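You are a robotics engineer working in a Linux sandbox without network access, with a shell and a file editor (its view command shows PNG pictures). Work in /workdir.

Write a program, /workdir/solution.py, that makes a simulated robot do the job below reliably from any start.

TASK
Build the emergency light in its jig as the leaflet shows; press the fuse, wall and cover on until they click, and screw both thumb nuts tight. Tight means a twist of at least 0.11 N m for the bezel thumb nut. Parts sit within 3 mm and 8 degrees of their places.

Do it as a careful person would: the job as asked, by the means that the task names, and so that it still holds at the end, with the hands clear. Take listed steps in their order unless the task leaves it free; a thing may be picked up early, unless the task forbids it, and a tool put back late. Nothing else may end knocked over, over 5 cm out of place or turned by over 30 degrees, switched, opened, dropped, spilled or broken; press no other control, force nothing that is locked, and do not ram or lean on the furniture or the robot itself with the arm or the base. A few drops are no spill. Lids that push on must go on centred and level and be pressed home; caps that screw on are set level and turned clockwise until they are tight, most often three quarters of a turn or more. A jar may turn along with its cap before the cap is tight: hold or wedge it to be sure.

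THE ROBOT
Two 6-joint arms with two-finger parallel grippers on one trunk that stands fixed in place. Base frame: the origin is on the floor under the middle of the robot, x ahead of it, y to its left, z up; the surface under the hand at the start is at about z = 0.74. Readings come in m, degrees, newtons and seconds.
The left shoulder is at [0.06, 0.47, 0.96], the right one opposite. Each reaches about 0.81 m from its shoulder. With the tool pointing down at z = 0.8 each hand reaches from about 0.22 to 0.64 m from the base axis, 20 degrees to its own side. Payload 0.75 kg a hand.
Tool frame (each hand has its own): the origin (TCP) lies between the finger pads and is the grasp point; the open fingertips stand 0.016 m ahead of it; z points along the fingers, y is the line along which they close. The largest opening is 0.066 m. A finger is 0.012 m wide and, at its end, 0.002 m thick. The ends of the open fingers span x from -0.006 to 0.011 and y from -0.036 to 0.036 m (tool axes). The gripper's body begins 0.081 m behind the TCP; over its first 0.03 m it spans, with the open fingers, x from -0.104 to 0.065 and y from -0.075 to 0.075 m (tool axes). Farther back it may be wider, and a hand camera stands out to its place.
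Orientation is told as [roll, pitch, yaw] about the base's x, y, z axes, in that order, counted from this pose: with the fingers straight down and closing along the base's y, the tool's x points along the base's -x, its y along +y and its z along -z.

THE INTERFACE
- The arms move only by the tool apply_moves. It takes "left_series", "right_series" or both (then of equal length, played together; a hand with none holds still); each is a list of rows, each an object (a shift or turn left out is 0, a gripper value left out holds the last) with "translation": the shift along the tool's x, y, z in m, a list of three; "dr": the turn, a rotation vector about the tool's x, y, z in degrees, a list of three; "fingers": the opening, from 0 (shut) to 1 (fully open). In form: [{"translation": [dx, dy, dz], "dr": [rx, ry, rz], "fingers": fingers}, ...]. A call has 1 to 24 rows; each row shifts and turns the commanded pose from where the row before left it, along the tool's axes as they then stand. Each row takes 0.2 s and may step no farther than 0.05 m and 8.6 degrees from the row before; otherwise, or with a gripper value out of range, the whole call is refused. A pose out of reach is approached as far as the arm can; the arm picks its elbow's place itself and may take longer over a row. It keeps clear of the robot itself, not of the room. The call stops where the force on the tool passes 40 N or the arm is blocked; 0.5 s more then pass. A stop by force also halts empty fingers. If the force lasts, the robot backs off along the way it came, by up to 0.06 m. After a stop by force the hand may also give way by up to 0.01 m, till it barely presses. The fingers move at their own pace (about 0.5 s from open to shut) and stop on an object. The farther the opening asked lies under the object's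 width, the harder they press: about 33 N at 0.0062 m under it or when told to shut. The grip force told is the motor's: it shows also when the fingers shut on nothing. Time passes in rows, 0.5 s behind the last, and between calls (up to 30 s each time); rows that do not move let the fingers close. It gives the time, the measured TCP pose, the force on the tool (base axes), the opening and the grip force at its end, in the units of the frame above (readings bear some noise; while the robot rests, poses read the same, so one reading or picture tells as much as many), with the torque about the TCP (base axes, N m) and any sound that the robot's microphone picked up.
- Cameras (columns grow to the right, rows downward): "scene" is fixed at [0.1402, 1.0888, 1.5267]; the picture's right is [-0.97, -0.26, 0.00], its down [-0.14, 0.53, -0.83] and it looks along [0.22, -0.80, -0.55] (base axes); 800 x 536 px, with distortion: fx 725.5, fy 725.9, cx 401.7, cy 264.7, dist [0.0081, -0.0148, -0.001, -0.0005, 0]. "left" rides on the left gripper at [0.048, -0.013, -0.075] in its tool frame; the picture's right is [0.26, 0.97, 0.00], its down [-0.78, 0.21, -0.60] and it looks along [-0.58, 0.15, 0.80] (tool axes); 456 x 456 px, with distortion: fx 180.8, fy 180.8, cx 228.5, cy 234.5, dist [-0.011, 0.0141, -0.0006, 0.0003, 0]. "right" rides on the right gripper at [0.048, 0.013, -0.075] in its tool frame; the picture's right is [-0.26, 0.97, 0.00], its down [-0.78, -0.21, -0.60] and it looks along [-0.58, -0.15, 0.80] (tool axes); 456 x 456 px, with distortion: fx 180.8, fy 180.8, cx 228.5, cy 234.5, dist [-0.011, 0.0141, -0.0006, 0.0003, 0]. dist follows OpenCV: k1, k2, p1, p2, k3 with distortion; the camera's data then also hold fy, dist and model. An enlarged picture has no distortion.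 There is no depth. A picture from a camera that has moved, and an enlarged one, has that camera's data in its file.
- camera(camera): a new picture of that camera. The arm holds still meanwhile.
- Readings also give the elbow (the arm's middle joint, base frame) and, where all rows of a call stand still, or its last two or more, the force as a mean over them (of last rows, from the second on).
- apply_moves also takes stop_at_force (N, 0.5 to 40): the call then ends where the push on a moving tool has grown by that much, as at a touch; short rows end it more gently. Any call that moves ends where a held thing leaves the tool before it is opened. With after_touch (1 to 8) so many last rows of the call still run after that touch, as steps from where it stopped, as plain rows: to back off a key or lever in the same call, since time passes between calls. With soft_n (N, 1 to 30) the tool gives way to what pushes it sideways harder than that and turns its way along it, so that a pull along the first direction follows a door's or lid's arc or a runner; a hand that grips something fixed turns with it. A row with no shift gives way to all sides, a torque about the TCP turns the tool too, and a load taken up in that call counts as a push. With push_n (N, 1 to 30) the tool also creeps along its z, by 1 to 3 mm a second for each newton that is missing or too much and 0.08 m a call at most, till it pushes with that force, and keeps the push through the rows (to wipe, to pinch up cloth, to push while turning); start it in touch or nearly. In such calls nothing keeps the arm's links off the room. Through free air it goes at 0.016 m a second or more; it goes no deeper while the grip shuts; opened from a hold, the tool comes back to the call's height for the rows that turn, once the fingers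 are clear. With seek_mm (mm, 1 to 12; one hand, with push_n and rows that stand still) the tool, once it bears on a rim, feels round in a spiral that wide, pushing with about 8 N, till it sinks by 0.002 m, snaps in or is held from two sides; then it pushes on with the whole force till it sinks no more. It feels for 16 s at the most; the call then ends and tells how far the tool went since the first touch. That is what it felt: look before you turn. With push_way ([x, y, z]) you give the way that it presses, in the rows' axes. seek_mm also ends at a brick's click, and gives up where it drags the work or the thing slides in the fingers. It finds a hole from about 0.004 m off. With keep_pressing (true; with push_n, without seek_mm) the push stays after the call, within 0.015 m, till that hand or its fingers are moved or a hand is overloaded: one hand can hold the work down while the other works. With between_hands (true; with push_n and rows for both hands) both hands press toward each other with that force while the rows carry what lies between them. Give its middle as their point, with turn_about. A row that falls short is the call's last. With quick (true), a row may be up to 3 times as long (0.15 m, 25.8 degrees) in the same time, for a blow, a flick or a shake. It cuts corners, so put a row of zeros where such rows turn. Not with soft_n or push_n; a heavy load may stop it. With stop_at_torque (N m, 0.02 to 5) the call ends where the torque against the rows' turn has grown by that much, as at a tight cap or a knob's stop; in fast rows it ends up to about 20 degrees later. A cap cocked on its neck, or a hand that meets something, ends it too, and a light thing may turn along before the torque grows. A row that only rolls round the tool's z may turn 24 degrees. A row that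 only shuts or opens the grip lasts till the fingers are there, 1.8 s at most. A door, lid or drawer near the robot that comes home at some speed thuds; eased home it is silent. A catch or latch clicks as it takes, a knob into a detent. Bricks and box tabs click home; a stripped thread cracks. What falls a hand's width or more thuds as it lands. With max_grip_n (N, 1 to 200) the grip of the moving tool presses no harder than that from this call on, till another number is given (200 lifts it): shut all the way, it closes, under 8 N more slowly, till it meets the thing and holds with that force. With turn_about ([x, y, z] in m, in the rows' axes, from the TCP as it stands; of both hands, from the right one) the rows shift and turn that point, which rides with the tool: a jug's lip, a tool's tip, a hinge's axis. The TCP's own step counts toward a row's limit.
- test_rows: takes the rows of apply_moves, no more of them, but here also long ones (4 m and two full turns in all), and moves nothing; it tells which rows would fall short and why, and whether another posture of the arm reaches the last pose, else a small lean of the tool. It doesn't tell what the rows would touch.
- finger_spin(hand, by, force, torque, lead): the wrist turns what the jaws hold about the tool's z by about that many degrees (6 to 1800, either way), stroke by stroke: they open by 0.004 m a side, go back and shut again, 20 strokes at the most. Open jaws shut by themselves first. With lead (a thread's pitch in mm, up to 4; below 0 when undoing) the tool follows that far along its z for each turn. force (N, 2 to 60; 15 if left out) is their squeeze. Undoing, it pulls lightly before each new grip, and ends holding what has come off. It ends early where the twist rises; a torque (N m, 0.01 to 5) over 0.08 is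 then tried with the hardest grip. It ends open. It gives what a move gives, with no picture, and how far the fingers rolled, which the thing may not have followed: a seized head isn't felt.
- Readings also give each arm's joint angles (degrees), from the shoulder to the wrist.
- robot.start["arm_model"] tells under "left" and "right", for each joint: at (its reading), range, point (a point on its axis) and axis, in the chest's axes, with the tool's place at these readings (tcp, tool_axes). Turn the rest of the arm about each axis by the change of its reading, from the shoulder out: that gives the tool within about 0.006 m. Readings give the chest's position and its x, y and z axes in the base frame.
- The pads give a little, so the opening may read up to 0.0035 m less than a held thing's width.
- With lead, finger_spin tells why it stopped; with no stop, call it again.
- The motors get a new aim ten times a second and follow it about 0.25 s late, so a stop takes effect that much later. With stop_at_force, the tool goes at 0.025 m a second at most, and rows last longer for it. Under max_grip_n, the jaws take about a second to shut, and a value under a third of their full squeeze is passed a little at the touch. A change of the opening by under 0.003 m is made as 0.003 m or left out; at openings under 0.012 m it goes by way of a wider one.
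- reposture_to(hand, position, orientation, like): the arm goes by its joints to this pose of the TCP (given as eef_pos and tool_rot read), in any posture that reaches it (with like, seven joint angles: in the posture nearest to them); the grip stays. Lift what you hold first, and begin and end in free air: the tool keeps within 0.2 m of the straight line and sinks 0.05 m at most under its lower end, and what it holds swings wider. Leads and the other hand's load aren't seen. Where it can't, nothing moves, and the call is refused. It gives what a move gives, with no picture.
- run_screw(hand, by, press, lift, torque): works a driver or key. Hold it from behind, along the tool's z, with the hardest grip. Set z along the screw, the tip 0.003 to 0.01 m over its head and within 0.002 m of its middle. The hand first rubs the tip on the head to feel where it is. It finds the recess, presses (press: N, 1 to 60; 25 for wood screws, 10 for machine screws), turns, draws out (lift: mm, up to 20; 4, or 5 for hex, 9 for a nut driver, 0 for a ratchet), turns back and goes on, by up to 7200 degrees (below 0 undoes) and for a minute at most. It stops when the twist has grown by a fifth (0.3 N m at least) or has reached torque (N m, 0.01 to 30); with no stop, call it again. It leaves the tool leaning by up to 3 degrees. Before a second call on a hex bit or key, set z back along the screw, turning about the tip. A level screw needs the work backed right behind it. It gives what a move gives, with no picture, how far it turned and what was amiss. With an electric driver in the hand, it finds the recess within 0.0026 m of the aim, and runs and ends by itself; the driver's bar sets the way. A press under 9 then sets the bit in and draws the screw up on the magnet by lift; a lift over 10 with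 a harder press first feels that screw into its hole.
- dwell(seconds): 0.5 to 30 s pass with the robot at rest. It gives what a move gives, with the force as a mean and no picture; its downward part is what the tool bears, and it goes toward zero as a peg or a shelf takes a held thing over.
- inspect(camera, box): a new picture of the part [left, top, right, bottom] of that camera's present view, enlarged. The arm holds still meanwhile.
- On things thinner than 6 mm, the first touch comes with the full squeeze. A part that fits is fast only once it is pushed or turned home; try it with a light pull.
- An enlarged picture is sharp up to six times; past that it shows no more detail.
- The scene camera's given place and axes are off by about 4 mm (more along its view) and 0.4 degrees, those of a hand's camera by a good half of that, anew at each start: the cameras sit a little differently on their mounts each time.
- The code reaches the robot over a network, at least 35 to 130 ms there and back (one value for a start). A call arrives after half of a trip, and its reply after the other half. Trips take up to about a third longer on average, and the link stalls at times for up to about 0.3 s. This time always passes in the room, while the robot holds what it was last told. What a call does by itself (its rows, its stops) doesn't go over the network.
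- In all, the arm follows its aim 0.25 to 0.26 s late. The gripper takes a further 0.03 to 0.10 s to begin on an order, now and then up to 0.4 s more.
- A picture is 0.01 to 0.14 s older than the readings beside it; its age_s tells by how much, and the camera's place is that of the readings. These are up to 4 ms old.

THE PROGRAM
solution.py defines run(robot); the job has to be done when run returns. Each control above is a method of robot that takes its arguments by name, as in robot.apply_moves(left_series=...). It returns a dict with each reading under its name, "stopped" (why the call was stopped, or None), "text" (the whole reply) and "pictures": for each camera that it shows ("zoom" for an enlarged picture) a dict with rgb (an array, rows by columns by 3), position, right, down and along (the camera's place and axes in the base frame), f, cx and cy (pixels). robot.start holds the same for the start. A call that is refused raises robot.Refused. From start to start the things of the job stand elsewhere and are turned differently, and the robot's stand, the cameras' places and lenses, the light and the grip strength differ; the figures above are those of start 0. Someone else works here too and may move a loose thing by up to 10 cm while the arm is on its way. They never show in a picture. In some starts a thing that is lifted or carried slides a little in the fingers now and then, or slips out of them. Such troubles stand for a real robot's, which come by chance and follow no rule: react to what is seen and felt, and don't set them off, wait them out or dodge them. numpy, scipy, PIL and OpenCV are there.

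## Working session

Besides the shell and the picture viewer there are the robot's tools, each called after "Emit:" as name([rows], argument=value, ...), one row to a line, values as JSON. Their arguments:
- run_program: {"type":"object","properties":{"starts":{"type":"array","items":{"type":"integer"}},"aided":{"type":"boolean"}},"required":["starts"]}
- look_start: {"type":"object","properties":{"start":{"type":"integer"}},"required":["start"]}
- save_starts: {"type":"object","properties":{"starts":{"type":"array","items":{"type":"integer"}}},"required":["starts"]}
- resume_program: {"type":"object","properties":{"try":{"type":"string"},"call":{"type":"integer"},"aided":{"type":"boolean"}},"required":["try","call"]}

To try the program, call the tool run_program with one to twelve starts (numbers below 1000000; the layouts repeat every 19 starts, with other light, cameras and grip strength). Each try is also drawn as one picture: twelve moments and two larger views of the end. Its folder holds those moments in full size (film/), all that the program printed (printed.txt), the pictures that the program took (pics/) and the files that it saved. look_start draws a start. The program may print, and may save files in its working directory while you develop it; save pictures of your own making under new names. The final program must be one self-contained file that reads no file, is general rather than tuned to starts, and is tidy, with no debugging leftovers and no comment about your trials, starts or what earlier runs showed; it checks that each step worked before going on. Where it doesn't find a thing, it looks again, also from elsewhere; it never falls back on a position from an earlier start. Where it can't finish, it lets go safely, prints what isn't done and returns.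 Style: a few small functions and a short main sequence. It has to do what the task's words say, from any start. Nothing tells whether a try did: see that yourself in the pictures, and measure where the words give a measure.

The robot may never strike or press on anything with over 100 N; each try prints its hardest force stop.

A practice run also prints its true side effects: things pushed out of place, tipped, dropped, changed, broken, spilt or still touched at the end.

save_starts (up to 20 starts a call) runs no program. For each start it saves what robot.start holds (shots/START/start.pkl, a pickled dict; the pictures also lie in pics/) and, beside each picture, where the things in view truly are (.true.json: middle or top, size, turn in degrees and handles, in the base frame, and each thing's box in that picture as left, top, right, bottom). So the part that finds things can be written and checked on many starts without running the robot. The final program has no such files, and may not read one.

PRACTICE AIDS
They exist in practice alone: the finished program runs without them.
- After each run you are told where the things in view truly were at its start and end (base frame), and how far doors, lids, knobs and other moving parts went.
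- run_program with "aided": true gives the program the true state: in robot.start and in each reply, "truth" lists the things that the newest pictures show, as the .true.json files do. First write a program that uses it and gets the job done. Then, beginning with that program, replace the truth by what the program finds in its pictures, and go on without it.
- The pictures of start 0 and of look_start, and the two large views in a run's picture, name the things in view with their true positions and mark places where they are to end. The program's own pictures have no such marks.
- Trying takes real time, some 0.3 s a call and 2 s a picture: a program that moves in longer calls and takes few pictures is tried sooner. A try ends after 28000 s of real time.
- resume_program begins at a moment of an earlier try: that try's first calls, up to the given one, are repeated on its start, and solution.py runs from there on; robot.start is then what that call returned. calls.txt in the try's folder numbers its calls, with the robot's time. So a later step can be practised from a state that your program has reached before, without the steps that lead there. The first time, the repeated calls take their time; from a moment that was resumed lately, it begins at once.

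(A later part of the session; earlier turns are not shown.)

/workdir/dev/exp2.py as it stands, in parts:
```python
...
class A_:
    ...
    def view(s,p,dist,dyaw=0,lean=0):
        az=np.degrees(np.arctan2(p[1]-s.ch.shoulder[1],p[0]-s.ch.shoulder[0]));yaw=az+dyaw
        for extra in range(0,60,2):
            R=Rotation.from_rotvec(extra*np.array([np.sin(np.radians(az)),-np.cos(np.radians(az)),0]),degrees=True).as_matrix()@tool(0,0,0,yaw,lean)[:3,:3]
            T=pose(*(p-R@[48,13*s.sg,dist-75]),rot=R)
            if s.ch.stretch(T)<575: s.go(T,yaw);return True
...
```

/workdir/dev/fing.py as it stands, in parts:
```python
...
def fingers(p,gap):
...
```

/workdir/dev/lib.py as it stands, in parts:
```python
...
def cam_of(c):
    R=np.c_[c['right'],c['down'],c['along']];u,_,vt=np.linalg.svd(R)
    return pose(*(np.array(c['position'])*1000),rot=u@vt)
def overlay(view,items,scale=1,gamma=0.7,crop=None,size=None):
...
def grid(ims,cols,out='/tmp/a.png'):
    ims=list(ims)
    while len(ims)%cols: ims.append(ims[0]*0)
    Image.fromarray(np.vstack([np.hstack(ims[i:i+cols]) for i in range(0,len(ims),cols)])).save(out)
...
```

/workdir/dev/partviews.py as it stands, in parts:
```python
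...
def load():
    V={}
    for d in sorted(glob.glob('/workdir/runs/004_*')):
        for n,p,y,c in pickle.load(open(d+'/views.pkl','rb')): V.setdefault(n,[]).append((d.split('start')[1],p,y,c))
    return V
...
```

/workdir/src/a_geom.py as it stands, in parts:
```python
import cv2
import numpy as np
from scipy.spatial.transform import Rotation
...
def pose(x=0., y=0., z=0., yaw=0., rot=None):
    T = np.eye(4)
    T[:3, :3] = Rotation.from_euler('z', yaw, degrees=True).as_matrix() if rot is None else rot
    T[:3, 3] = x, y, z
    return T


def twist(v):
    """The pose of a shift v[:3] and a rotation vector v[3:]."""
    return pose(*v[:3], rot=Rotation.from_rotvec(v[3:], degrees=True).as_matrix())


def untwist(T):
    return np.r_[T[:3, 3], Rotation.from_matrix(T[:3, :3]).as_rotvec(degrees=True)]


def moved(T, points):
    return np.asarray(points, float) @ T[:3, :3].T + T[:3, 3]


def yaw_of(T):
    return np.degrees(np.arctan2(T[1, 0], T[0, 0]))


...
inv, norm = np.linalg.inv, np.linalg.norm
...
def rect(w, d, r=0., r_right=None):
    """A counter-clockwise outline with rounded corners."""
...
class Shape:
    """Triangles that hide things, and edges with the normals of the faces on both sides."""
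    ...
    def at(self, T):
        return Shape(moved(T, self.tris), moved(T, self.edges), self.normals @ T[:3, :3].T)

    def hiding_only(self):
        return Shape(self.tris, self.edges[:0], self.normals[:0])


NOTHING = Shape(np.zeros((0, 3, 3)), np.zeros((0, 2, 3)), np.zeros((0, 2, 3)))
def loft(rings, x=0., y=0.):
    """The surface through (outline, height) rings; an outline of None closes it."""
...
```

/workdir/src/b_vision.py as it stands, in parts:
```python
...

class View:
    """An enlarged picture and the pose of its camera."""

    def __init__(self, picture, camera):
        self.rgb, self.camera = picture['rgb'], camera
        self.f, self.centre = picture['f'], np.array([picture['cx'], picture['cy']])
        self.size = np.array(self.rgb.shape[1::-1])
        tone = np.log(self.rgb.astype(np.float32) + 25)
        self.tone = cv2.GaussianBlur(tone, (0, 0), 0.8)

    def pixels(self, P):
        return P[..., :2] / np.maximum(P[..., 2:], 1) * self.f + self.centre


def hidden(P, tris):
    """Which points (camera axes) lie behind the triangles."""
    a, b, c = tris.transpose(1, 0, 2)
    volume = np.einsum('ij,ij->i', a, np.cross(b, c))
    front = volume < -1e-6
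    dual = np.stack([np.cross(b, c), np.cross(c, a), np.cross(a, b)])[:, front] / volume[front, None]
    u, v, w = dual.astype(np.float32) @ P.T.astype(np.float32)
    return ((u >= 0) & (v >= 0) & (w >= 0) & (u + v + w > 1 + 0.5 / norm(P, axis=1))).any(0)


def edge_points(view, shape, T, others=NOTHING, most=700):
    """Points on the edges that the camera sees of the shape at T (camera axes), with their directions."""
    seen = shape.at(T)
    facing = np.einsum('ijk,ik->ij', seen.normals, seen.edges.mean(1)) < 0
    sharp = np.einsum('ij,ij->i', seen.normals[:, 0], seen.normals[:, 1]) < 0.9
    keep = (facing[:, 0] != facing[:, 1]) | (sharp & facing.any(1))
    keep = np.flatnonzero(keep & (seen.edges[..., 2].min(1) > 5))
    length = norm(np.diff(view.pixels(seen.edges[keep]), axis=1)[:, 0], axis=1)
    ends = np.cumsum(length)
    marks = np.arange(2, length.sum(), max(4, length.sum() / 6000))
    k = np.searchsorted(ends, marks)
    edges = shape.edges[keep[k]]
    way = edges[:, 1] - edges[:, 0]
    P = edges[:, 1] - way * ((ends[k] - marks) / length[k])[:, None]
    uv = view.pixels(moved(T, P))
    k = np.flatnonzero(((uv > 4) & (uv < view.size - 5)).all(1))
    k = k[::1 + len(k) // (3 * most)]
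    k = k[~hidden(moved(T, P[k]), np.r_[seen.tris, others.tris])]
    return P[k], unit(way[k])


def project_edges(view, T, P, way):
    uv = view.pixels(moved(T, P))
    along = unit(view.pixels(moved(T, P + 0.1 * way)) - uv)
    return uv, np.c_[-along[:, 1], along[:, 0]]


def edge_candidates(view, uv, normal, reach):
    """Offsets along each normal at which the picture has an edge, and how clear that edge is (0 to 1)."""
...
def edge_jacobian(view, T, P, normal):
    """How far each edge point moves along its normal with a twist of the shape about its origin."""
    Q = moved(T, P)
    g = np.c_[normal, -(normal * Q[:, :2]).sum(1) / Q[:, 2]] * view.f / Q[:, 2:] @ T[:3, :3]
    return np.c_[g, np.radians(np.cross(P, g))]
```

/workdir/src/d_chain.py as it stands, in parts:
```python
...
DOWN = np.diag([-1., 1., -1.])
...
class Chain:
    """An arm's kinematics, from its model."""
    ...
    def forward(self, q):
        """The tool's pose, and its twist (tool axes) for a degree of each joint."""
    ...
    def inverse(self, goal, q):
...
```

View /tmp/a.png

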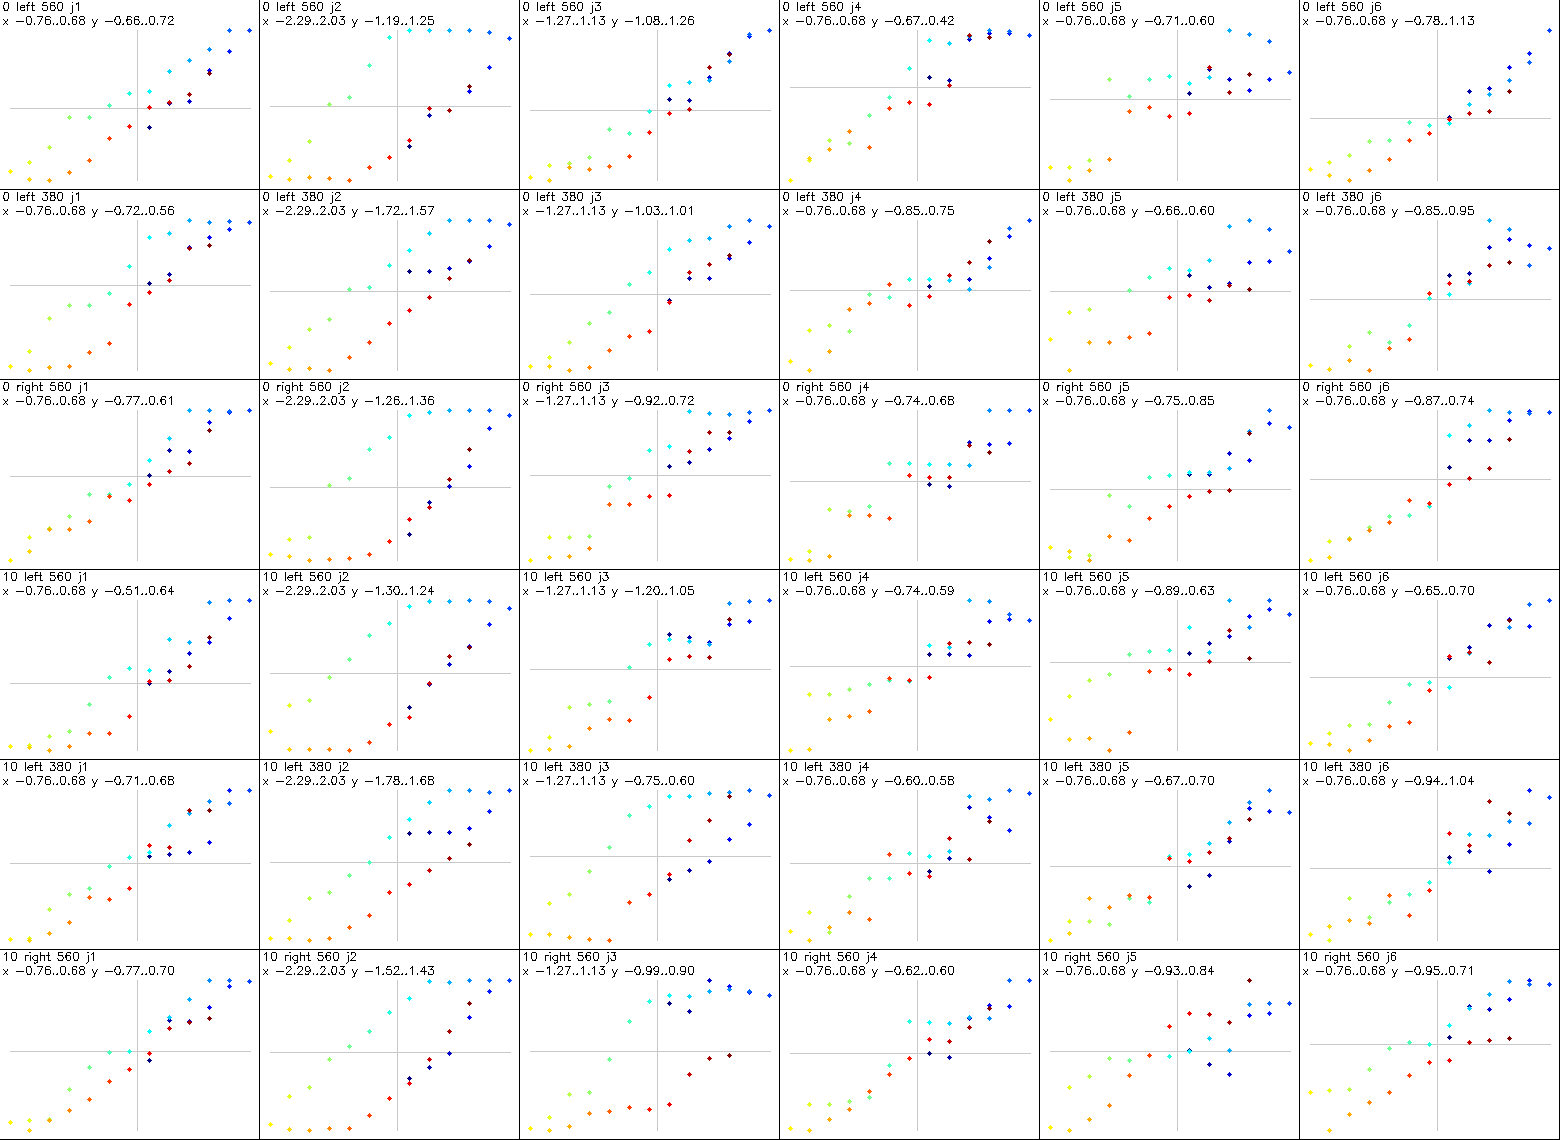

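```bash
cd /workdir; export OMP_NUM_THREADS=1 OPENBLAS_NUM_THREADS=1; cat > dev/an9.py <<'E'
exec(open('/workdir/dev/lib.py').read())
out,start,logs=pickle.load(open('/workdir/runs/006_start4/data.pkl','rb'))
for h in logs:
    L=logs[h];D=np.array([np.r_[b[3][:3,3]-a[3][:3,3],untwist(inv(a[3])@b[3])[3:]] for a,b in zip(L,L[1:]) if b[0]=='rest']);print(h,'rest rms',np.sqrt((D**2).mean(0)));print(D[:8].T)
out,start,tr,log=pickle.load(open(f'/workdir/runs/007_start0/data.pkl','rb'))
c=Chain(start['arm_model']['left'],start['chest position'])
L=[l for l in log if l[0]=='left' and l[1]==560]
for l in L: print(l[2],l[3]-L[0][3],'q',l[4]-L[0][4],'qj',l[5]-L[0][5],l[6])
E
timeout 100 python dev/an9.py
```

```text
left rest rms [0.37 0.41 0.47 0.13 0.12 0.14]
[[-0.4  -0.3   0.2   0.1   0.2  -0.7  -0.5   0.9 ]
 [ 0.4   0.3  -0.1   0.1  -0.3   0.5   0.6  -0.7 ]
 [-0.3  -0.1   0.    0.2   0.3  -0.8  -0.9   0.7 ]
 [-0.    0.01  0.    0.    0.1  -0.21 -0.    0.05]
 [ 0.1  -0.   -0.    0.    0.    0.3   0.   -0.2 ]
 [ 0.1  -0.1   0.   -0.1  -0.    0.28 -0.1   0.09]]
right rest rms [0.36 0.41 0.27 0.1  0.11 0.13]
[[ 0.    0.1   0.1   0.2   0.    0.5  -0.1  -0.7 ]
 [ 0.   -0.3   0.4  -0.1  -0.1  -1.1   0.1   0.9 ]
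 [ 0.1  -0.2  -0.2   0.2   0.3   0.7  -0.1   0.1 ]
 [-0.    0.08 -0.   -0.    0.02 -0.23  0.    0.08]
 [-0.   -0.1  -0.    0.1  -0.1   0.3  -0.    0.1 ]
 [ 0.2  -0.1  -0.   -0.    0.1  -0.18 -0.   -0.3 ]]
1 [0. 0. 0. 0. 0. 0.] q [0. 0. 0. 0. 0. 0.] qj [0. 0. 0. 0. 0. 0.] [-7.2, 2.2, 1.4]
2 [0.12 0.36 0.2  0.12 0.12 0.12] q [ 0.25  0.5  -0.02 -0.06  0.22  0.37] qj [0.2 0.5 0.  0.  0.2 0.3] [-4.0, 2.0, 1.5]
3 [0.24 0.72 0.4  0.24 0.24 0.24] q [0.27 0.57 0.39 0.25 0.14 0.45] qj [0.2 0.6 0.3 0.3 0.1 0.3] [1.9, -0.9, 3.2]
4 [0.36 1.08 0.6  0.36 0.36 0.36] q [ 0.55  0.9   0.75  0.33 -0.06  0.69] qj [0.5 0.9 0.7 0.3 0.1 0.6] [3.5, -0.6, 3.5]
5 [0.48 1.44 0.8  0.48 0.48 0.48] q [0.69 1.27 0.97 0.33 0.14 0.83] qj [0.7 1.3 1.  0.3 0.1 0.8] [2.8, -0.9, 3.3]
6 [0.6 1.8 1.  0.6 0.6 0.6] q [0.89 1.74 1.08 0.3  0.15 1.14] qj [0.9 1.8 1.1 0.3 0.2 1.1] [-2.7, 1.2, 3.0]
5 [0.48 1.44 0.8  0.48 0.48 0.48] q [0.89 1.83 1.05 0.36 0.4  0.72] qj [0.9 1.9 1.  0.3 0.5 0.7] [-9.7, 2.0, -0.2]
4 [0.36 1.08 0.6  0.36 0.36 0.36] q [0.73 1.89 0.59 0.38 0.52 0.46] qj [0.7 1.9 0.6 0.3 0.5 0.5] [-10.2, 2.9, -1.0]
3 [0.24 0.72 0.4  0.24 0.24 0.24] q [0.63 1.88 0.31 0.29 0.5  0.31] qj [0.6 1.9 0.3 0.3 0.6 0.3] [-7.7, 2.6, -2.1]
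2 [0.12 0.36 0.2  0.12 0.12 0.12] q [0.52 1.9  0.23 0.19 0.17 0.23] qj [0.5 1.9 0.3 0.3 0.1 0.1] [5.7, -2.5, -2.8]
1 [0. 0. 0. 0. 0. 0.] q [ 0.36  1.89  0.24  0.23  0.07 -0.04] qj [ 0.3  1.9  0.2  0.3  0.1 -0.1] [5.0, -1.5, -4.5]
0 [-0.12 -0.36 -0.2  -0.12 -0.12 -0.12] q [ 0.31  1.78 -0.17  0.02  0.1  -0.09] qj [ 0.3  1.8 -0.2  0.1  0.2 -0.1] [0.4, -0.5, -5.9]
-1 [-0.24 -0.72 -0.4  -0.24 -0.24 -0.24] q [ 0.19  1.34 -0.56 -0.2   0.13 -0.01] qj [ 0.2  1.3 -0.5 -0.1  0.1 -0.1] [9.4, -2.8, -3.7]
-2 [-0.36 -1.08 -0.6  -0.36 -0.36 -0.36] q [ 0.09  0.79 -0.43 -0.26 -0.06 -0.29] qj [ 0.1  0.8 -0.5 -0.3  0.  -0.3] [8.5, -3.0, -3.6]
-3 [-0.48 -1.44 -0.8  -0.48 -0.48 -0.48] q [ 0.08  0.69 -0.92 -0.47  0.13 -0.3 ] qj [ 0.1  0.7 -0.9 -0.5  0.1 -0.3] [0.1, 0.1, -6.2]
-4 [-0.6 -1.8 -1.  -0.6 -0.6 -0.6] q [-0.17  0.08 -1.   -0.43 -0.58 -0.47] qj [-0.2  0.1 -1.  -0.5 -0.6 -0.5] [12.1, -3.1, -3.2]
-5 [-0.72 -2.16 -1.2  -0.72 -0.72 -0.72] q [-0.35 -0.24 -1.06 -0.61 -0.6  -0.55] qj [-0.3 -0.2 -1.  -0.6 -0.7 -0.6] [7.8, -2.8, -3.5]
-6 [-0.84 -2.52 -1.4  -0.84 -0.84 -0.84] q [-0.41 -0.47 -1.23 -0.8  -0.7  -0.62] qj [-0.4 -0.5 -1.2 -0.7 -0.6 -0.7] [0.5, -0.6, -6.8]
-5 [-0.72 -2.16 -1.2  -0.72 -0.72 -0.72] q [-0.46 -0.57 -1.21 -0.58 -0.81 -0.67] qj [-0.5 -0.5 -1.3 -0.6 -0.7 -0.8] [6.8, -2.6, -3.7]
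-4 [-0.6 -1.8 -1.  -0.6 -0.6 -0.6] q [-0.47 -0.52 -1.13 -0.56 -0.65 -0.79] qj [-0.5 -0.5 -1.  -0.5 -0.7 -0.8] [14.4, -3.8, -0.4]
-3 [-0.48 -1.44 -0.8  -0.48 -0.48 -0.48] q [-0.43 -0.55 -1.08 -0.39 -0.56 -0.64] qj [-0.4 -0.5 -1.1 -0.4 -0.6 -0.7] [-2.6, 1.0, -0.4]
-2 [-0.36 -1.08 -0.6  -0.36 -0.36 -0.36] q [-0.31 -0.59 -1.   -0.53 -0.21 -0.46] qj [-0.3 -0.5 -1.1 -0.5 -0.1 -0.6] [-7.7, 3.2, 1.3]
-1 [-0.24 -0.72 -0.4  -0.24 -0.24 -0.24] q [-0.1  -0.37 -0.88 -0.26 -0.15 -0.28] qj [-0.1 -0.3 -0.9 -0.2 -0.1 -0.3] [-6.1, 1.8, 0.5]
0 [-0.12 -0.36 -0.2  -0.12 -0.12 -0.12] q [ 0.02 -0.15 -0.53 -0.17 -0.21 -0.2 ] qj [ 0.  -0.2 -0.5 -0.2 -0.2 -0.2] [-2.2, 1.0, 2.2]
1 [0. 0. 0. 0. 0. 0.] q [ 0.17  0.09 -0.23 -0.2  -0.16 -0.04] qj [ 0.2  0.1 -0.2 -0.2 -0.2  0. ] [2.9, 0.5, 3.3]
2 [0.12 0.36 0.2  0.12 0.12 0.12] q [ 0.26  0.65 -0.2  -0.12  0.24  0.12] qj [ 0.2  0.6 -0.1  0.   0.2  0. ] [-4.1, 1.4, 1.4]
3 [0.24 0.72 0.4  0.24 0.24 0.24] q [0.3  0.59 0.5  0.31 0.01 0.06] qj [0.3 0.6 0.5 0.3 0.  0.1] [2.4, -0.8, 3.7]
4 [0.36 1.08 0.6  0.36 0.36 0.36] q [0.49 0.97 0.71 0.27 0.12 0.36] qj [0.5 1.  0.7 0.3 0.2 0.3] [3.8, -1.1, 3.9]
```

```bash
cd /workdir; python - <<'E'
s=open('src/b_vision.py').read()
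a=s.index('class View:');b=s.index('def hidden')
s=s[:a]+'''class View:
    """An enlarged picture, the pose of its camera, and the fingers that stand in its way (camera axes)."""

    def __init__(self, picture, camera, fingers=NOTHING):
        self.rgb, self.camera, self.fingers = picture['rgb'], camera, fingers
        self.f, self.centre = picture['f'], np.array([picture['cx'], picture['cy']])
        self.size = np.array(self.rgb.shape[1::-1])
        self.tone = cv2.GaussianBlur(np.log(self.rgb.astype(np.float32) + 25), (0, 0), max(0.8, self.f / 800))

    def pixels(self, P):
        return P[..., :2] / np.maximum(P[..., 2:], 1) * self.f + self.centre


def grain(tone, mask=None):
    """For each pixel, a vector of up to unit length at twice the angle of the edge there."""
    gx, gy = cv2.Sobel(tone, -1, 1, 0), cv2.Sobel(tone, -1, 0, 1)
    power = (gx * gx + gy * gy).sum(2)
    power += 8 * np.median(power if mask is None else power[mask]) + 1e-6
    return np.dstack([(gx * gx - gy * gy).sum(2) / power, (2 * gx * gy).sum(2) / power])


def doubled(normal):
    return np.stack([normal[..., 0] ** 2 - normal[..., 1] ** 2, 2 * normal[..., 0] * normal[..., 1]], -1).astype(np.float32)


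'''+s[b:]
s=s.replace("np.r_[seen.tris, others.tris])]","np.r_[seen.tris, others.tris, view.fingers.tris])]")
s+='''

def spread(shift, turn):
    """The covariance of a twist, from the deviations along and about the three axes."""
    return np.diag(np.r_[np.broadcast_to(shift, 3), np.broadcast_to(turn, 3)] ** 2.)


def likely_twists(view, T, P, way, cov, blur, count):
    """The twists, drawn from cov, that bring the most edge points onto edges of the picture."""
    field = cv2.GaussianBlur(grain(view.tone), (0, 0), blur)
    P, way = P[::1 + len(P) // 120], way[::1 + len(P) // 120]
    wanted, rng = doubled(project_edges(view, T, P, way)[1]), np.random.default_rng(0)
    root = np.linalg.cholesky(cov)

    def score(x):
        Q = P @ Rotation.from_rotvec(x[:, 3:], degrees=True).as_matrix().transpose(0, 2, 1) + x[:, None, :3]
        found = cv2.remap(field, view.pixels(moved(T, Q)).astype(np.float32), None, cv2.INTER_LINEAR)
        return (found * wanted).sum(2).mean(1)

    draws = np.r_[np.zeros((1, 6)), rng.normal(0, 1.1, (2500, 6))]
    marks, best = score(draws @ root.T) * np.exp(-(draws ** 2).sum(1) / 100), []
    for _ in range(count):
        top = draws[marks.argmax()]
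        marks[norm((draws - top) @ root.T @ edge_jacobian(view, T, P, project_edges(view, T, P, way)[1]).T, axis=1)
              < 2 * blur * np.sqrt(len(P))] = -1
        for step in (0.4, 0.2):
            near = np.r_[[top], top + rng.normal(0, step, (200, 6))]
            top = near[score(near @ root.T).argmax()]
        best.append(root @ top)
    return best


def settle_edges(view, T, P, way, cov, x, widths):
    """Draws the edge points onto the picture's edges. Gives the twist, its weight and the share of edges met."""
    prior = inv(cov)
    for width in widths:
        here = T @ twist(x)
        uv, normal = project_edges(view, here, P, way)
        offset, clear = edge_candidates(view, uv, normal, int(3 * width + 2))
        J, step = edge_jacobian(view, here, P, normal), np.zeros(6)
        for _ in range(5):
            miss = offset - (J @ step)[:, None]
            met = clear * np.exp(-(miss / width) ** 2 / 2)
            w = met / (met.sum(1, keepdims=True) + 0.2) / (width ** 2 * max(5, len(P) / 60))
            weight = (J.T * w.sum(1)) @ J
            step += np.linalg.solve(weight + prior, J.T @ (w * miss).sum(1) - prior @ (x + step))
        x = untwist(twist(x) @ twist(step))
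    return x, weight, met.max(1).mean()


Fit = namedtuple('Fit', 'pose weight match points')


def fit(view, shape, T, cov, others=NOTHING, tries=3):
    """The pose of a shape that is thought to be at T, give or take cov."""
    to_camera = inv(view.camera)
    seen, others = to_camera @ T, others.at(to_camera)
    P, way = edge_points(view, shape, seen, others)
    if len(P) < 25:
        return Fit(T, np.zeros((6, 6)), 0., 0)
    J = edge_jacobian(view, seen, P, project_edges(view, seen, P, way)[1])
    doubt = np.sqrt(((J @ cov) * J).sum(1).mean())
    finest = max(0.9, 0.3 * view.f / moved(seen, P)[:, 2].mean())
    blur = max(doubt / 7, finest)
    guesses = likely_twists(view, seen, P, way, cov, blur, tries) if doubt > 2 * finest else [np.zeros(6)]
    trials = [settle_edges(view, seen, P, way, cov, x, np.geomspace(1.5 * blur, finest, 4)) for x in guesses]
    x = max(trials, key=lambda t: t[2] - t[0] @ np.linalg.solve(cov, t[0]) / 300)[0]
    P, way = edge_points(view, shape, seen @ twist(x), others)
    if len(P) < 25:
        return Fit(T, np.zeros((6, 6)), 0., 0)
    x, weight, match = settle_edges(view, seen, P, way, cov, x, [1.5 * finest, finest, finest])
    return Fit(T @ twist(x), weight, match, len(P))


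# ---------------------------------------------------------------- searching the bench

TABLE = 740.
BENCH = np.array([[220., -580.], [780., 480.]])


class Survey:
    """The edges in some views, laid out as seen from above."""

    def __init__(self, views, area=BENCH):
        self.views, self.area, self.sheets = views, area, [self.flatten(view) for view in views]

    @staticmethod
    def flatten(view, cell=0.6):
        eye = view.camera[:3, 3]
        rays = np.c_[(rect(*view.size) + view.size / 2 - view.centre) / view.f, np.ones(4)] @ view.camera[:3, :3].T
        corners = eye[:2] + rays[:, :2] * (eye[2] - TABLE) / np.maximum(-rays[:, 2:], 0.7)
        low = corners.min(0)
        size = tuple(((corners.max(0) - low) / cell).astype(int))
        K = np.array([[view.f, 0, view.centre[0]], [0, view.f, view.centre[1]], [0, 0, 1]])
        warp = K @ (inv(view.camera) @ pose(*low, TABLE))[:3, [0, 1, 3]] * [cell, cell, 1]
        free = np.zeros(view.rgb.shape[:2], np.uint8)
        free[3:-3, 3:-3] = 1
        for tri in view.fingers.tris[view.fingers.tris[..., 2].min(1) > 2]:
            cv2.fillConvexPoly(free, view.pixels(tri).astype(np.int32), 0)
        tone, free = (cv2.warpPerspective(a, warp, size, flags=cv2.WARP_INVERSE_MAP | cv2.INTER_LINEAR)
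                      for a in (view.tone, cv2.erode(free, np.ones((7, 7)))))
        return np.dstack([grain(tone, free > 0), np.ones_like(free)]) * free[..., None], low, cell, eye

    def layer(self, z, cell):
        """The mean edge directions at height z; rows run along y, columns along x."""
        total = 0
        for sheet, low, fine, eye in self.sheets:
            gain = (eye[2] - TABLE) / (eye[2] - z)
            warp = np.c_[np.eye(2) * cell * gain, eye[:2] + (self.area[0] - eye[:2]) * gain - low] / fine
            total = total + cv2.warpAffine(sheet[cell], warp, tuple((np.ptp(self.area, axis=0) / cell).astype(int)),
                                           flags=cv2.WARP_INVERSE_MAP | cv2.INTER_LINEAR)
        return total[..., :2] / np.maximum(total[..., 2:], 1)
'''
open('src/b_vision.py','w').write(s)
s=open('src/a_geom.py').read()
s=s.replace("import cv2\n","from collections import namedtuple\n\nimport cv2\n",1)
open('src/a_geom.py','w').write(s)
E
python - <<'E'
s=open('/workdir/src/b_vision.py').read()
a=s.index('    def layer(self')
s=s[:a]+'''    def layer(self, z, cell):
        """The mean edge directions at height z; rows run along y, columns along x."""
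        total = 0
        for sheet, low, fine, eye in self.sheets:
            gain = (eye[2] - TABLE) / (eye[2] - z)
            warp = np.c_[np.eye(2) * gain, eye[:2] + (self.area[0] - eye[:2]) * gain - low] / fine
            total = total + cv2.warpAffine(sheet, warp, tuple(np.ptp(self.area, axis=0).astype(int)),
                                           flags=cv2.WARP_INVERSE_MAP | cv2.INTER_LINEAR)
        mean = cv2.GaussianBlur(total[..., :2] / np.maximum(total[..., 2:], 1), (0, 0), 0.6 * cell)
        return np.ascontiguousarray(mean[::cell, ::cell])

    def search(self, shape, yaws, cell, count=6):
        """The poses on the bench at which the shape's level edges are met best."""
        above = View({'rgb': np.zeros((456, 456, 3)), 'f': 300, 'cx': 228, 'cy': 228}, pose(0, 0, 400, rot=DOWN))
        P, way = edge_points(above, shape, inv(above.camera))
        level = np.flatnonzero(abs(way[:, 2]) < 0.1)
        level = level[np.linspace(0, len(level) - 1, 70).astype(int)]
        heights = 2 + 2 * np.round(P[level, 2] / 2)
        pad = int(norm(P[:, :2], axis=1).max() / cell) + 2
        layers = {z: np.pad(self.layer(TABLE + z, cell), ((pad, pad), (pad, pad), (0, 0))) for z in set(heights)}
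        rows, columns = np.array(layers[heights[0]].shape[:2]) - 2 * pad
        best, turn = np.full((rows, columns), -1, np.float32), np.zeros((rows, columns))
        for yaw in yaws:
            spots = np.round(moved(pose(yaw=yaw), P[level])[:, :2] / cell).astype(int) + pad
            total = np.zeros((rows, columns, 2), np.float32)
            for (i, j), z, wanted in zip(spots, heights, -doubled(moved(pose(yaw=yaw), way[level]))):
                total += cv2.multiply(layers[z][j:j + rows, i:i + columns], (*wanted.tolist(), 0, 0))
            total = total.sum(2) / len(level)
            turn[total > best] = yaw
            best = np.maximum(best, total)
        found = []
        for _ in range(count):
            j, i = np.unravel_index(best.argmax(), best.shape)
            found.append((best[j, i], pose(*(self.area[0] + (i * cell, j * cell)), TABLE + 2, turn[j, i])))
            cv2.circle(best, (int(i), int(j)), max(pad // 2, 12 // cell), -1, -1)
        return found
'''
open('/workdir/src/b_vision.py','w').write(s)
s=open('/workdir/src/d_chain.py').read()
s+='''

PINCH = pose(3.3, 0, 16)


def finger_shape(gap):
    """Both fingers (tool axes); only the edges that run to the tips are fitted."""
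    def finger(side):
        def ring(x0, x1, inner, outer):
            y0, y1 = sorted([side * (gap / 2 + inner), side * (gap / 2 + outer)])
            return np.array([[x1, y1], [x0, y1], [x0, y0], [x1, y0]])
        waist = ring(-19.4, 17.7, 4.9, 24)
        end = loft([(waist, -34), (ring(-1.8, 8.4, 0.1, 0.2), np.array([16, 15.2, 15.2, 16]))])
        long = end.edges[..., 2].max(1) > 0
        root = loft([(None, -85), (ring(-20, 24, 7, 32), -85), (ring(-26, 27, 7, 30), -61), (ring(-24, 30, 6, 29), -52),
                     (ring(-22, 28, 5.5, 28), -43), (waist, -34)])
        return Shape(end.tris, end.edges[long], end.normals[long]) + root.hiding_only()
    return finger(1) + finger(-1)


def calibrate(chain, told_mount, sightings, finger_fits):
    """The joints' reading errors and the camera's mount that make all sightings of one thing agree."""
    def errors(x):
        mount = told_mount @ twist(x[6:12])
        thing = pose(x[12], x[13], TABLE, x[14])
        return [untwist(inv(seen.pose) @ inv(chain.forward(q + x[:6])[0] @ mount) @ thing) for q, seen in sightings] \\
            + [untwist(inv(seen.pose) @ inv(mount)) for seen in finger_fits]

    first = chain.forward(sightings[0][0])[0] @ told_mount @ sightings[0][1].pose
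    x = np.r_[np.zeros(12), first[:2, 3], yaw_of(first)]
    prior = np.diag(np.array([2, 1, 1, 4, 2, 4, 2, 2, 4, 0.3, 0.3, 0.3, 1e3, 1e3, 1e3]) ** -2.)
    weights = [inv(inv(seen.weight + 1e-3 * np.eye(6)) + spread(0.25, 0.1))
               for seen in [s for _, s in sightings] + finger_fits]
    for sweep in range(10):
        e = np.array(errors(x))
        J = np.stack([(errors(x + 1e-3 * d) - e) / 1e-3 for d in np.eye(15)], 2)
        misfit = np.einsum('ki,kij,kj->k', e, weights, e)
        w = np.array(weights) / (1 + misfit / max(15, 2 * np.median(misfit)))[:, None, None]
        x -= np.linalg.solve(prior + np.einsum('kia,kij,kjb->ab', J, w, J),
                             prior @ np.r_[x[:12], 0, 0, 0] + np.einsum('kia,kij,kj->a', J, w, e))
    return x[:6], told_mount @ twist(x[6:12]), pose(x[12], x[13], TABLE, x[14]), misfit
'''
open('/workdir/src/d_chain.py','w').write(s)
E
cat > dev/t2.py <<'E'
exec(open('/workdir/dev/lib.py').read())
def readpose(r,h): return pose(*np.multiply(r[h+'_eef_pos'],1000),rot=Rotation.from_euler('xyz',r[h+'_tool_rot'],degrees=True).as_matrix()@DOWN)
ims=[]
for s in map(int,sys.argv[1].split(',')):
    out,start,tr,log=pickle.load(open(f'/workdir/runs/007_start{s}/data.pkl','rb'));SV=[]
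    for h in('left','right'):
        t0=time.time();c=Chain(start['arm_model'][h],start['chest position']);told=inv(readpose(start,h))@cam_of(start['pictures'][h]);off=np.zeros(6);mount=told
        O=[o for o in out if o[0]==h]
        def mk(o):
            q=c.inverse(cam_of(o[2])@inv(told),np.array(o[3][h+'_joint angles'])[c.used])
            return q,View(o[2],c.forward(q+off)[0]@mount,finger_shape(o[3][h+'_finger_gap']*1e3).at(inv(mount)))
        FF=[]
        for o in O:
            if o[1]=='finger':
                f=fit(View(o[2],np.eye(4)),finger_shape(o[3][h+'_finger_gap']*1e3),inv(told),spread(2.5,.3));FF.append(f);print('  finger',untwist(told@f.pose),'%.2f'%f.match)
        q,v=mk(O[0]);cands=Survey([v]).search(SHAPES['jig'],range(0,360,4),4,3);print('  ',[(round(float(a),2),T[:2,3].round(),round(yaw_of(T))) for a,T in cands],round(time.time()-t0,1))
        fs=[fit(v,SHAPES['jig'],T@pose(yaw=a),spread([5,5,12],4)) for _,T in cands[:2] for a in(0,180)];print('  ',[round(f.match,2) for f in fs],round(time.time()-t0,1))
        f=max(fs,key=lambda f:f.match);S=[(q,f._replace(pose=inv(v.camera)@f.pose))];ims.append(overlay(v,[(SHAPES['jig'],S[0][1].pose)]))
        for k,o in enumerate([o for o in O if o[1]=='jig']):
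            off,mount,jig,mis=calibrate(c,told,S,FF);q,v=mk(o)
            f=fit(v,SHAPES['jig'],jig,spread(4,1.5));S.append((q,f._replace(pose=inv(v.camera)@f.pose)));print('    ',untwist(inv(jig)@f.pose),'%.2f'%f.match)
        off,mount,jig,mis=calibrate(c,told,S,FF);print(s,h,'off',off,'mount',untwist(inv(told)@mount),'jig',jig[:2,3],'%.1f'%yaw_of(jig),'mis',mis.round(),round(time.time()-t0,1))
        SV+=[mk(o)[1] for o in O if o[1] in('survey',)]
    pickle.dump((SV,jig,tr),open(f'/tmp/sv{s}.pkl','wb'))
grid([cv2.resize(i,(300,300)) for i in ims],4)
E
export OMP_NUM_THREADS=1 OPENBLAS_NUM_THREADS=1; timeout 560 python dev/t2.py 0,8
```

```text
  finger [ 0.34  0.41  4.73 -0.23  0.05  0.  ] 0.88
  finger [ 0.26  0.52  4.81 -0.12  0.06  0.25] 0.94
   [(0.48, array([472.,  36.]), -92), (0.32, array([ 684., -104.]), 84), (0.28, array([ 660., -388.]), 96)] 0.9
   [np.float64(0.74), np.float64(0.63), np.float64(0.43), np.float64(0.43)] 1.3
     [ 0.1  -0.41  0.85  0.04  0.35  0.15] 0.73
     [ 0.12  0.25 -0.57  0.08 -0.01 -0.08] 0.82
     [ 0.35 -0.18 -0.12  0.16 -0.13  0.  ] 0.85
     [-0.66  0.1   0.13 -0.09  0.5   0.2 ] 0.80
     [ 0.48  0.21 -0.18  0.6  -0.56  0.  ] 0.72
     [ 0.16  0.42 -0.07  0.43 -0.69 -0.  ] 0.76
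0 left off [-0.    0.32 -0.16  0.31 -2.13  0.49] mount [-0.28  2.7  -3.64 -0.11 -0.06 -0.2 ] jig [480.36  19.73] -90.7 mis [1. 1. 1. 1. 5. 3. 2. 1. 1.] 3.0
  finger [ 1.83 -0.61  1.67  0.11 -0.08  0.14] 0.89
  finger [ 1.6  -0.83  2.13 -0.02 -0.11 -0.2 ] 0.86
   [(0.58, array([472.,  12.]), -92), (0.31, array([680., -88.]), -96), (0.23, array([468.,  64.]), -80)] 0.8
   [np.float64(0.72), np.float64(0.66), np.float64(0.39), np.float64(0.38)] 1.2
     [-0.66 -0.85  1.53 -0.6  -0.08 -0.01] 0.67
     [ 0.55  0.83  0.13 -0.46 -0.3  -0.01] 0.76
     [-0.32  0.31 -0.24 -0.12  0.26 -0.  ] 0.73
     [ 0.11 -0.02  0.16  0.23 -0.2  -0.06] 0.74
     [ 0.12 -0.29 -0.22  0.45  0.53  0.06] 0.66
     [-0.16 -0.27 -0.02  0.08 -0.07  0.  ] 0.80
0 right off [ 0.    0.08 -0.22  0.34 -0.06 -1.45] mount [ 1.09  2.26 -0.77 -0.08 -0.02  0.06] jig [474.4   20.67] -90.3 mis [2. 1. 0. 2. 1. 4. 0. 1. 1.] 2.9
  finger [-1.69 -2.11  2.27  0.04 -0.03 -0.12] 0.89
  finger [-1.6  -2.1   1.88  0.11  0.03  0.1 ] 0.93
   [(0.65, array([516.,  12.]), -88), (0.29, array([ 572., -192.]), 96), (0.28, array([740., -80.]), -100)] 0.9
   [np.float64(0.67), np.float64(0.58), np.float64(0.38), np.float64(0.38)] 1.2
     [ 0.54  0.02 -2.57  0.74 -0.28 -0.22] 0.62
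     [-0.21 -0.37 -1.05  0.56 -0.15 -0.15] 0.81
     [1.4  0.32 0.92 0.08 0.23 0.08] 0.80
     [ 0.25 -0.54  0.45 -0.54  0.04 -0.18] 0.73
     [-0.59 -0.16  0.41 -0.79 -0.37  0.  ] 0.63
     [-0.05 -0.35 -0.26  0.03 -0.45 -0.02] 0.79
8 left off [ 0.   -0.03  0.48 -1.07 -0.17 -2.35] mount [ 2.33  0.33 -2.52  0.02 -0.08 -0.05] jig [524.22  22.97] -89.9 mis [4. 2. 4. 4. 7. 6. 1. 2. 3.] 3.0
  finger [-0.2   0.62 -0.9   0.25 -0.08  0.12] 0.86
  finger [-0.31  0.47 -0.78  0.04 -0.11 -0.23] 0.86
   [(0.69, array([520.,  20.]), -88), (0.33, array([416.,  84.]), -168), (0.29, array([572., 180.]), 8)] 1.1
   [np.float64(0.58), np.float64(0.48), np.float64(0.22), np.float64(0.26)] 1.6
     [ 4.74  3.5   1.92  0.22 -0.79 -0.18] 0.57
     [-1.   -0.84 -1.33  0.99  0.11  0.04] 0.73
     [ 1.16  0.68  0.19  0.17  0.09 -0.09] 0.71
     [ 0.21  0.5   0.05  0.22 -0.08 -0.08] 0.71
     [ 0.07 -0.43  0.58 -0.68 -0.29  0.13] 0.60
     [-0.27 -0.16 -0.13  0.19 -0.33 -0.12] 0.77
8 right off [ 0.    0.01  0.29 -0.22 -0.54  3.55] mount [-0.68 -0.18  0.08  0.32  0.02  0.09] jig [524.93  19.87] -90.4 mis [4. 5. 5. 1. 2. 3. 2. 2. 2.] 3.4
```

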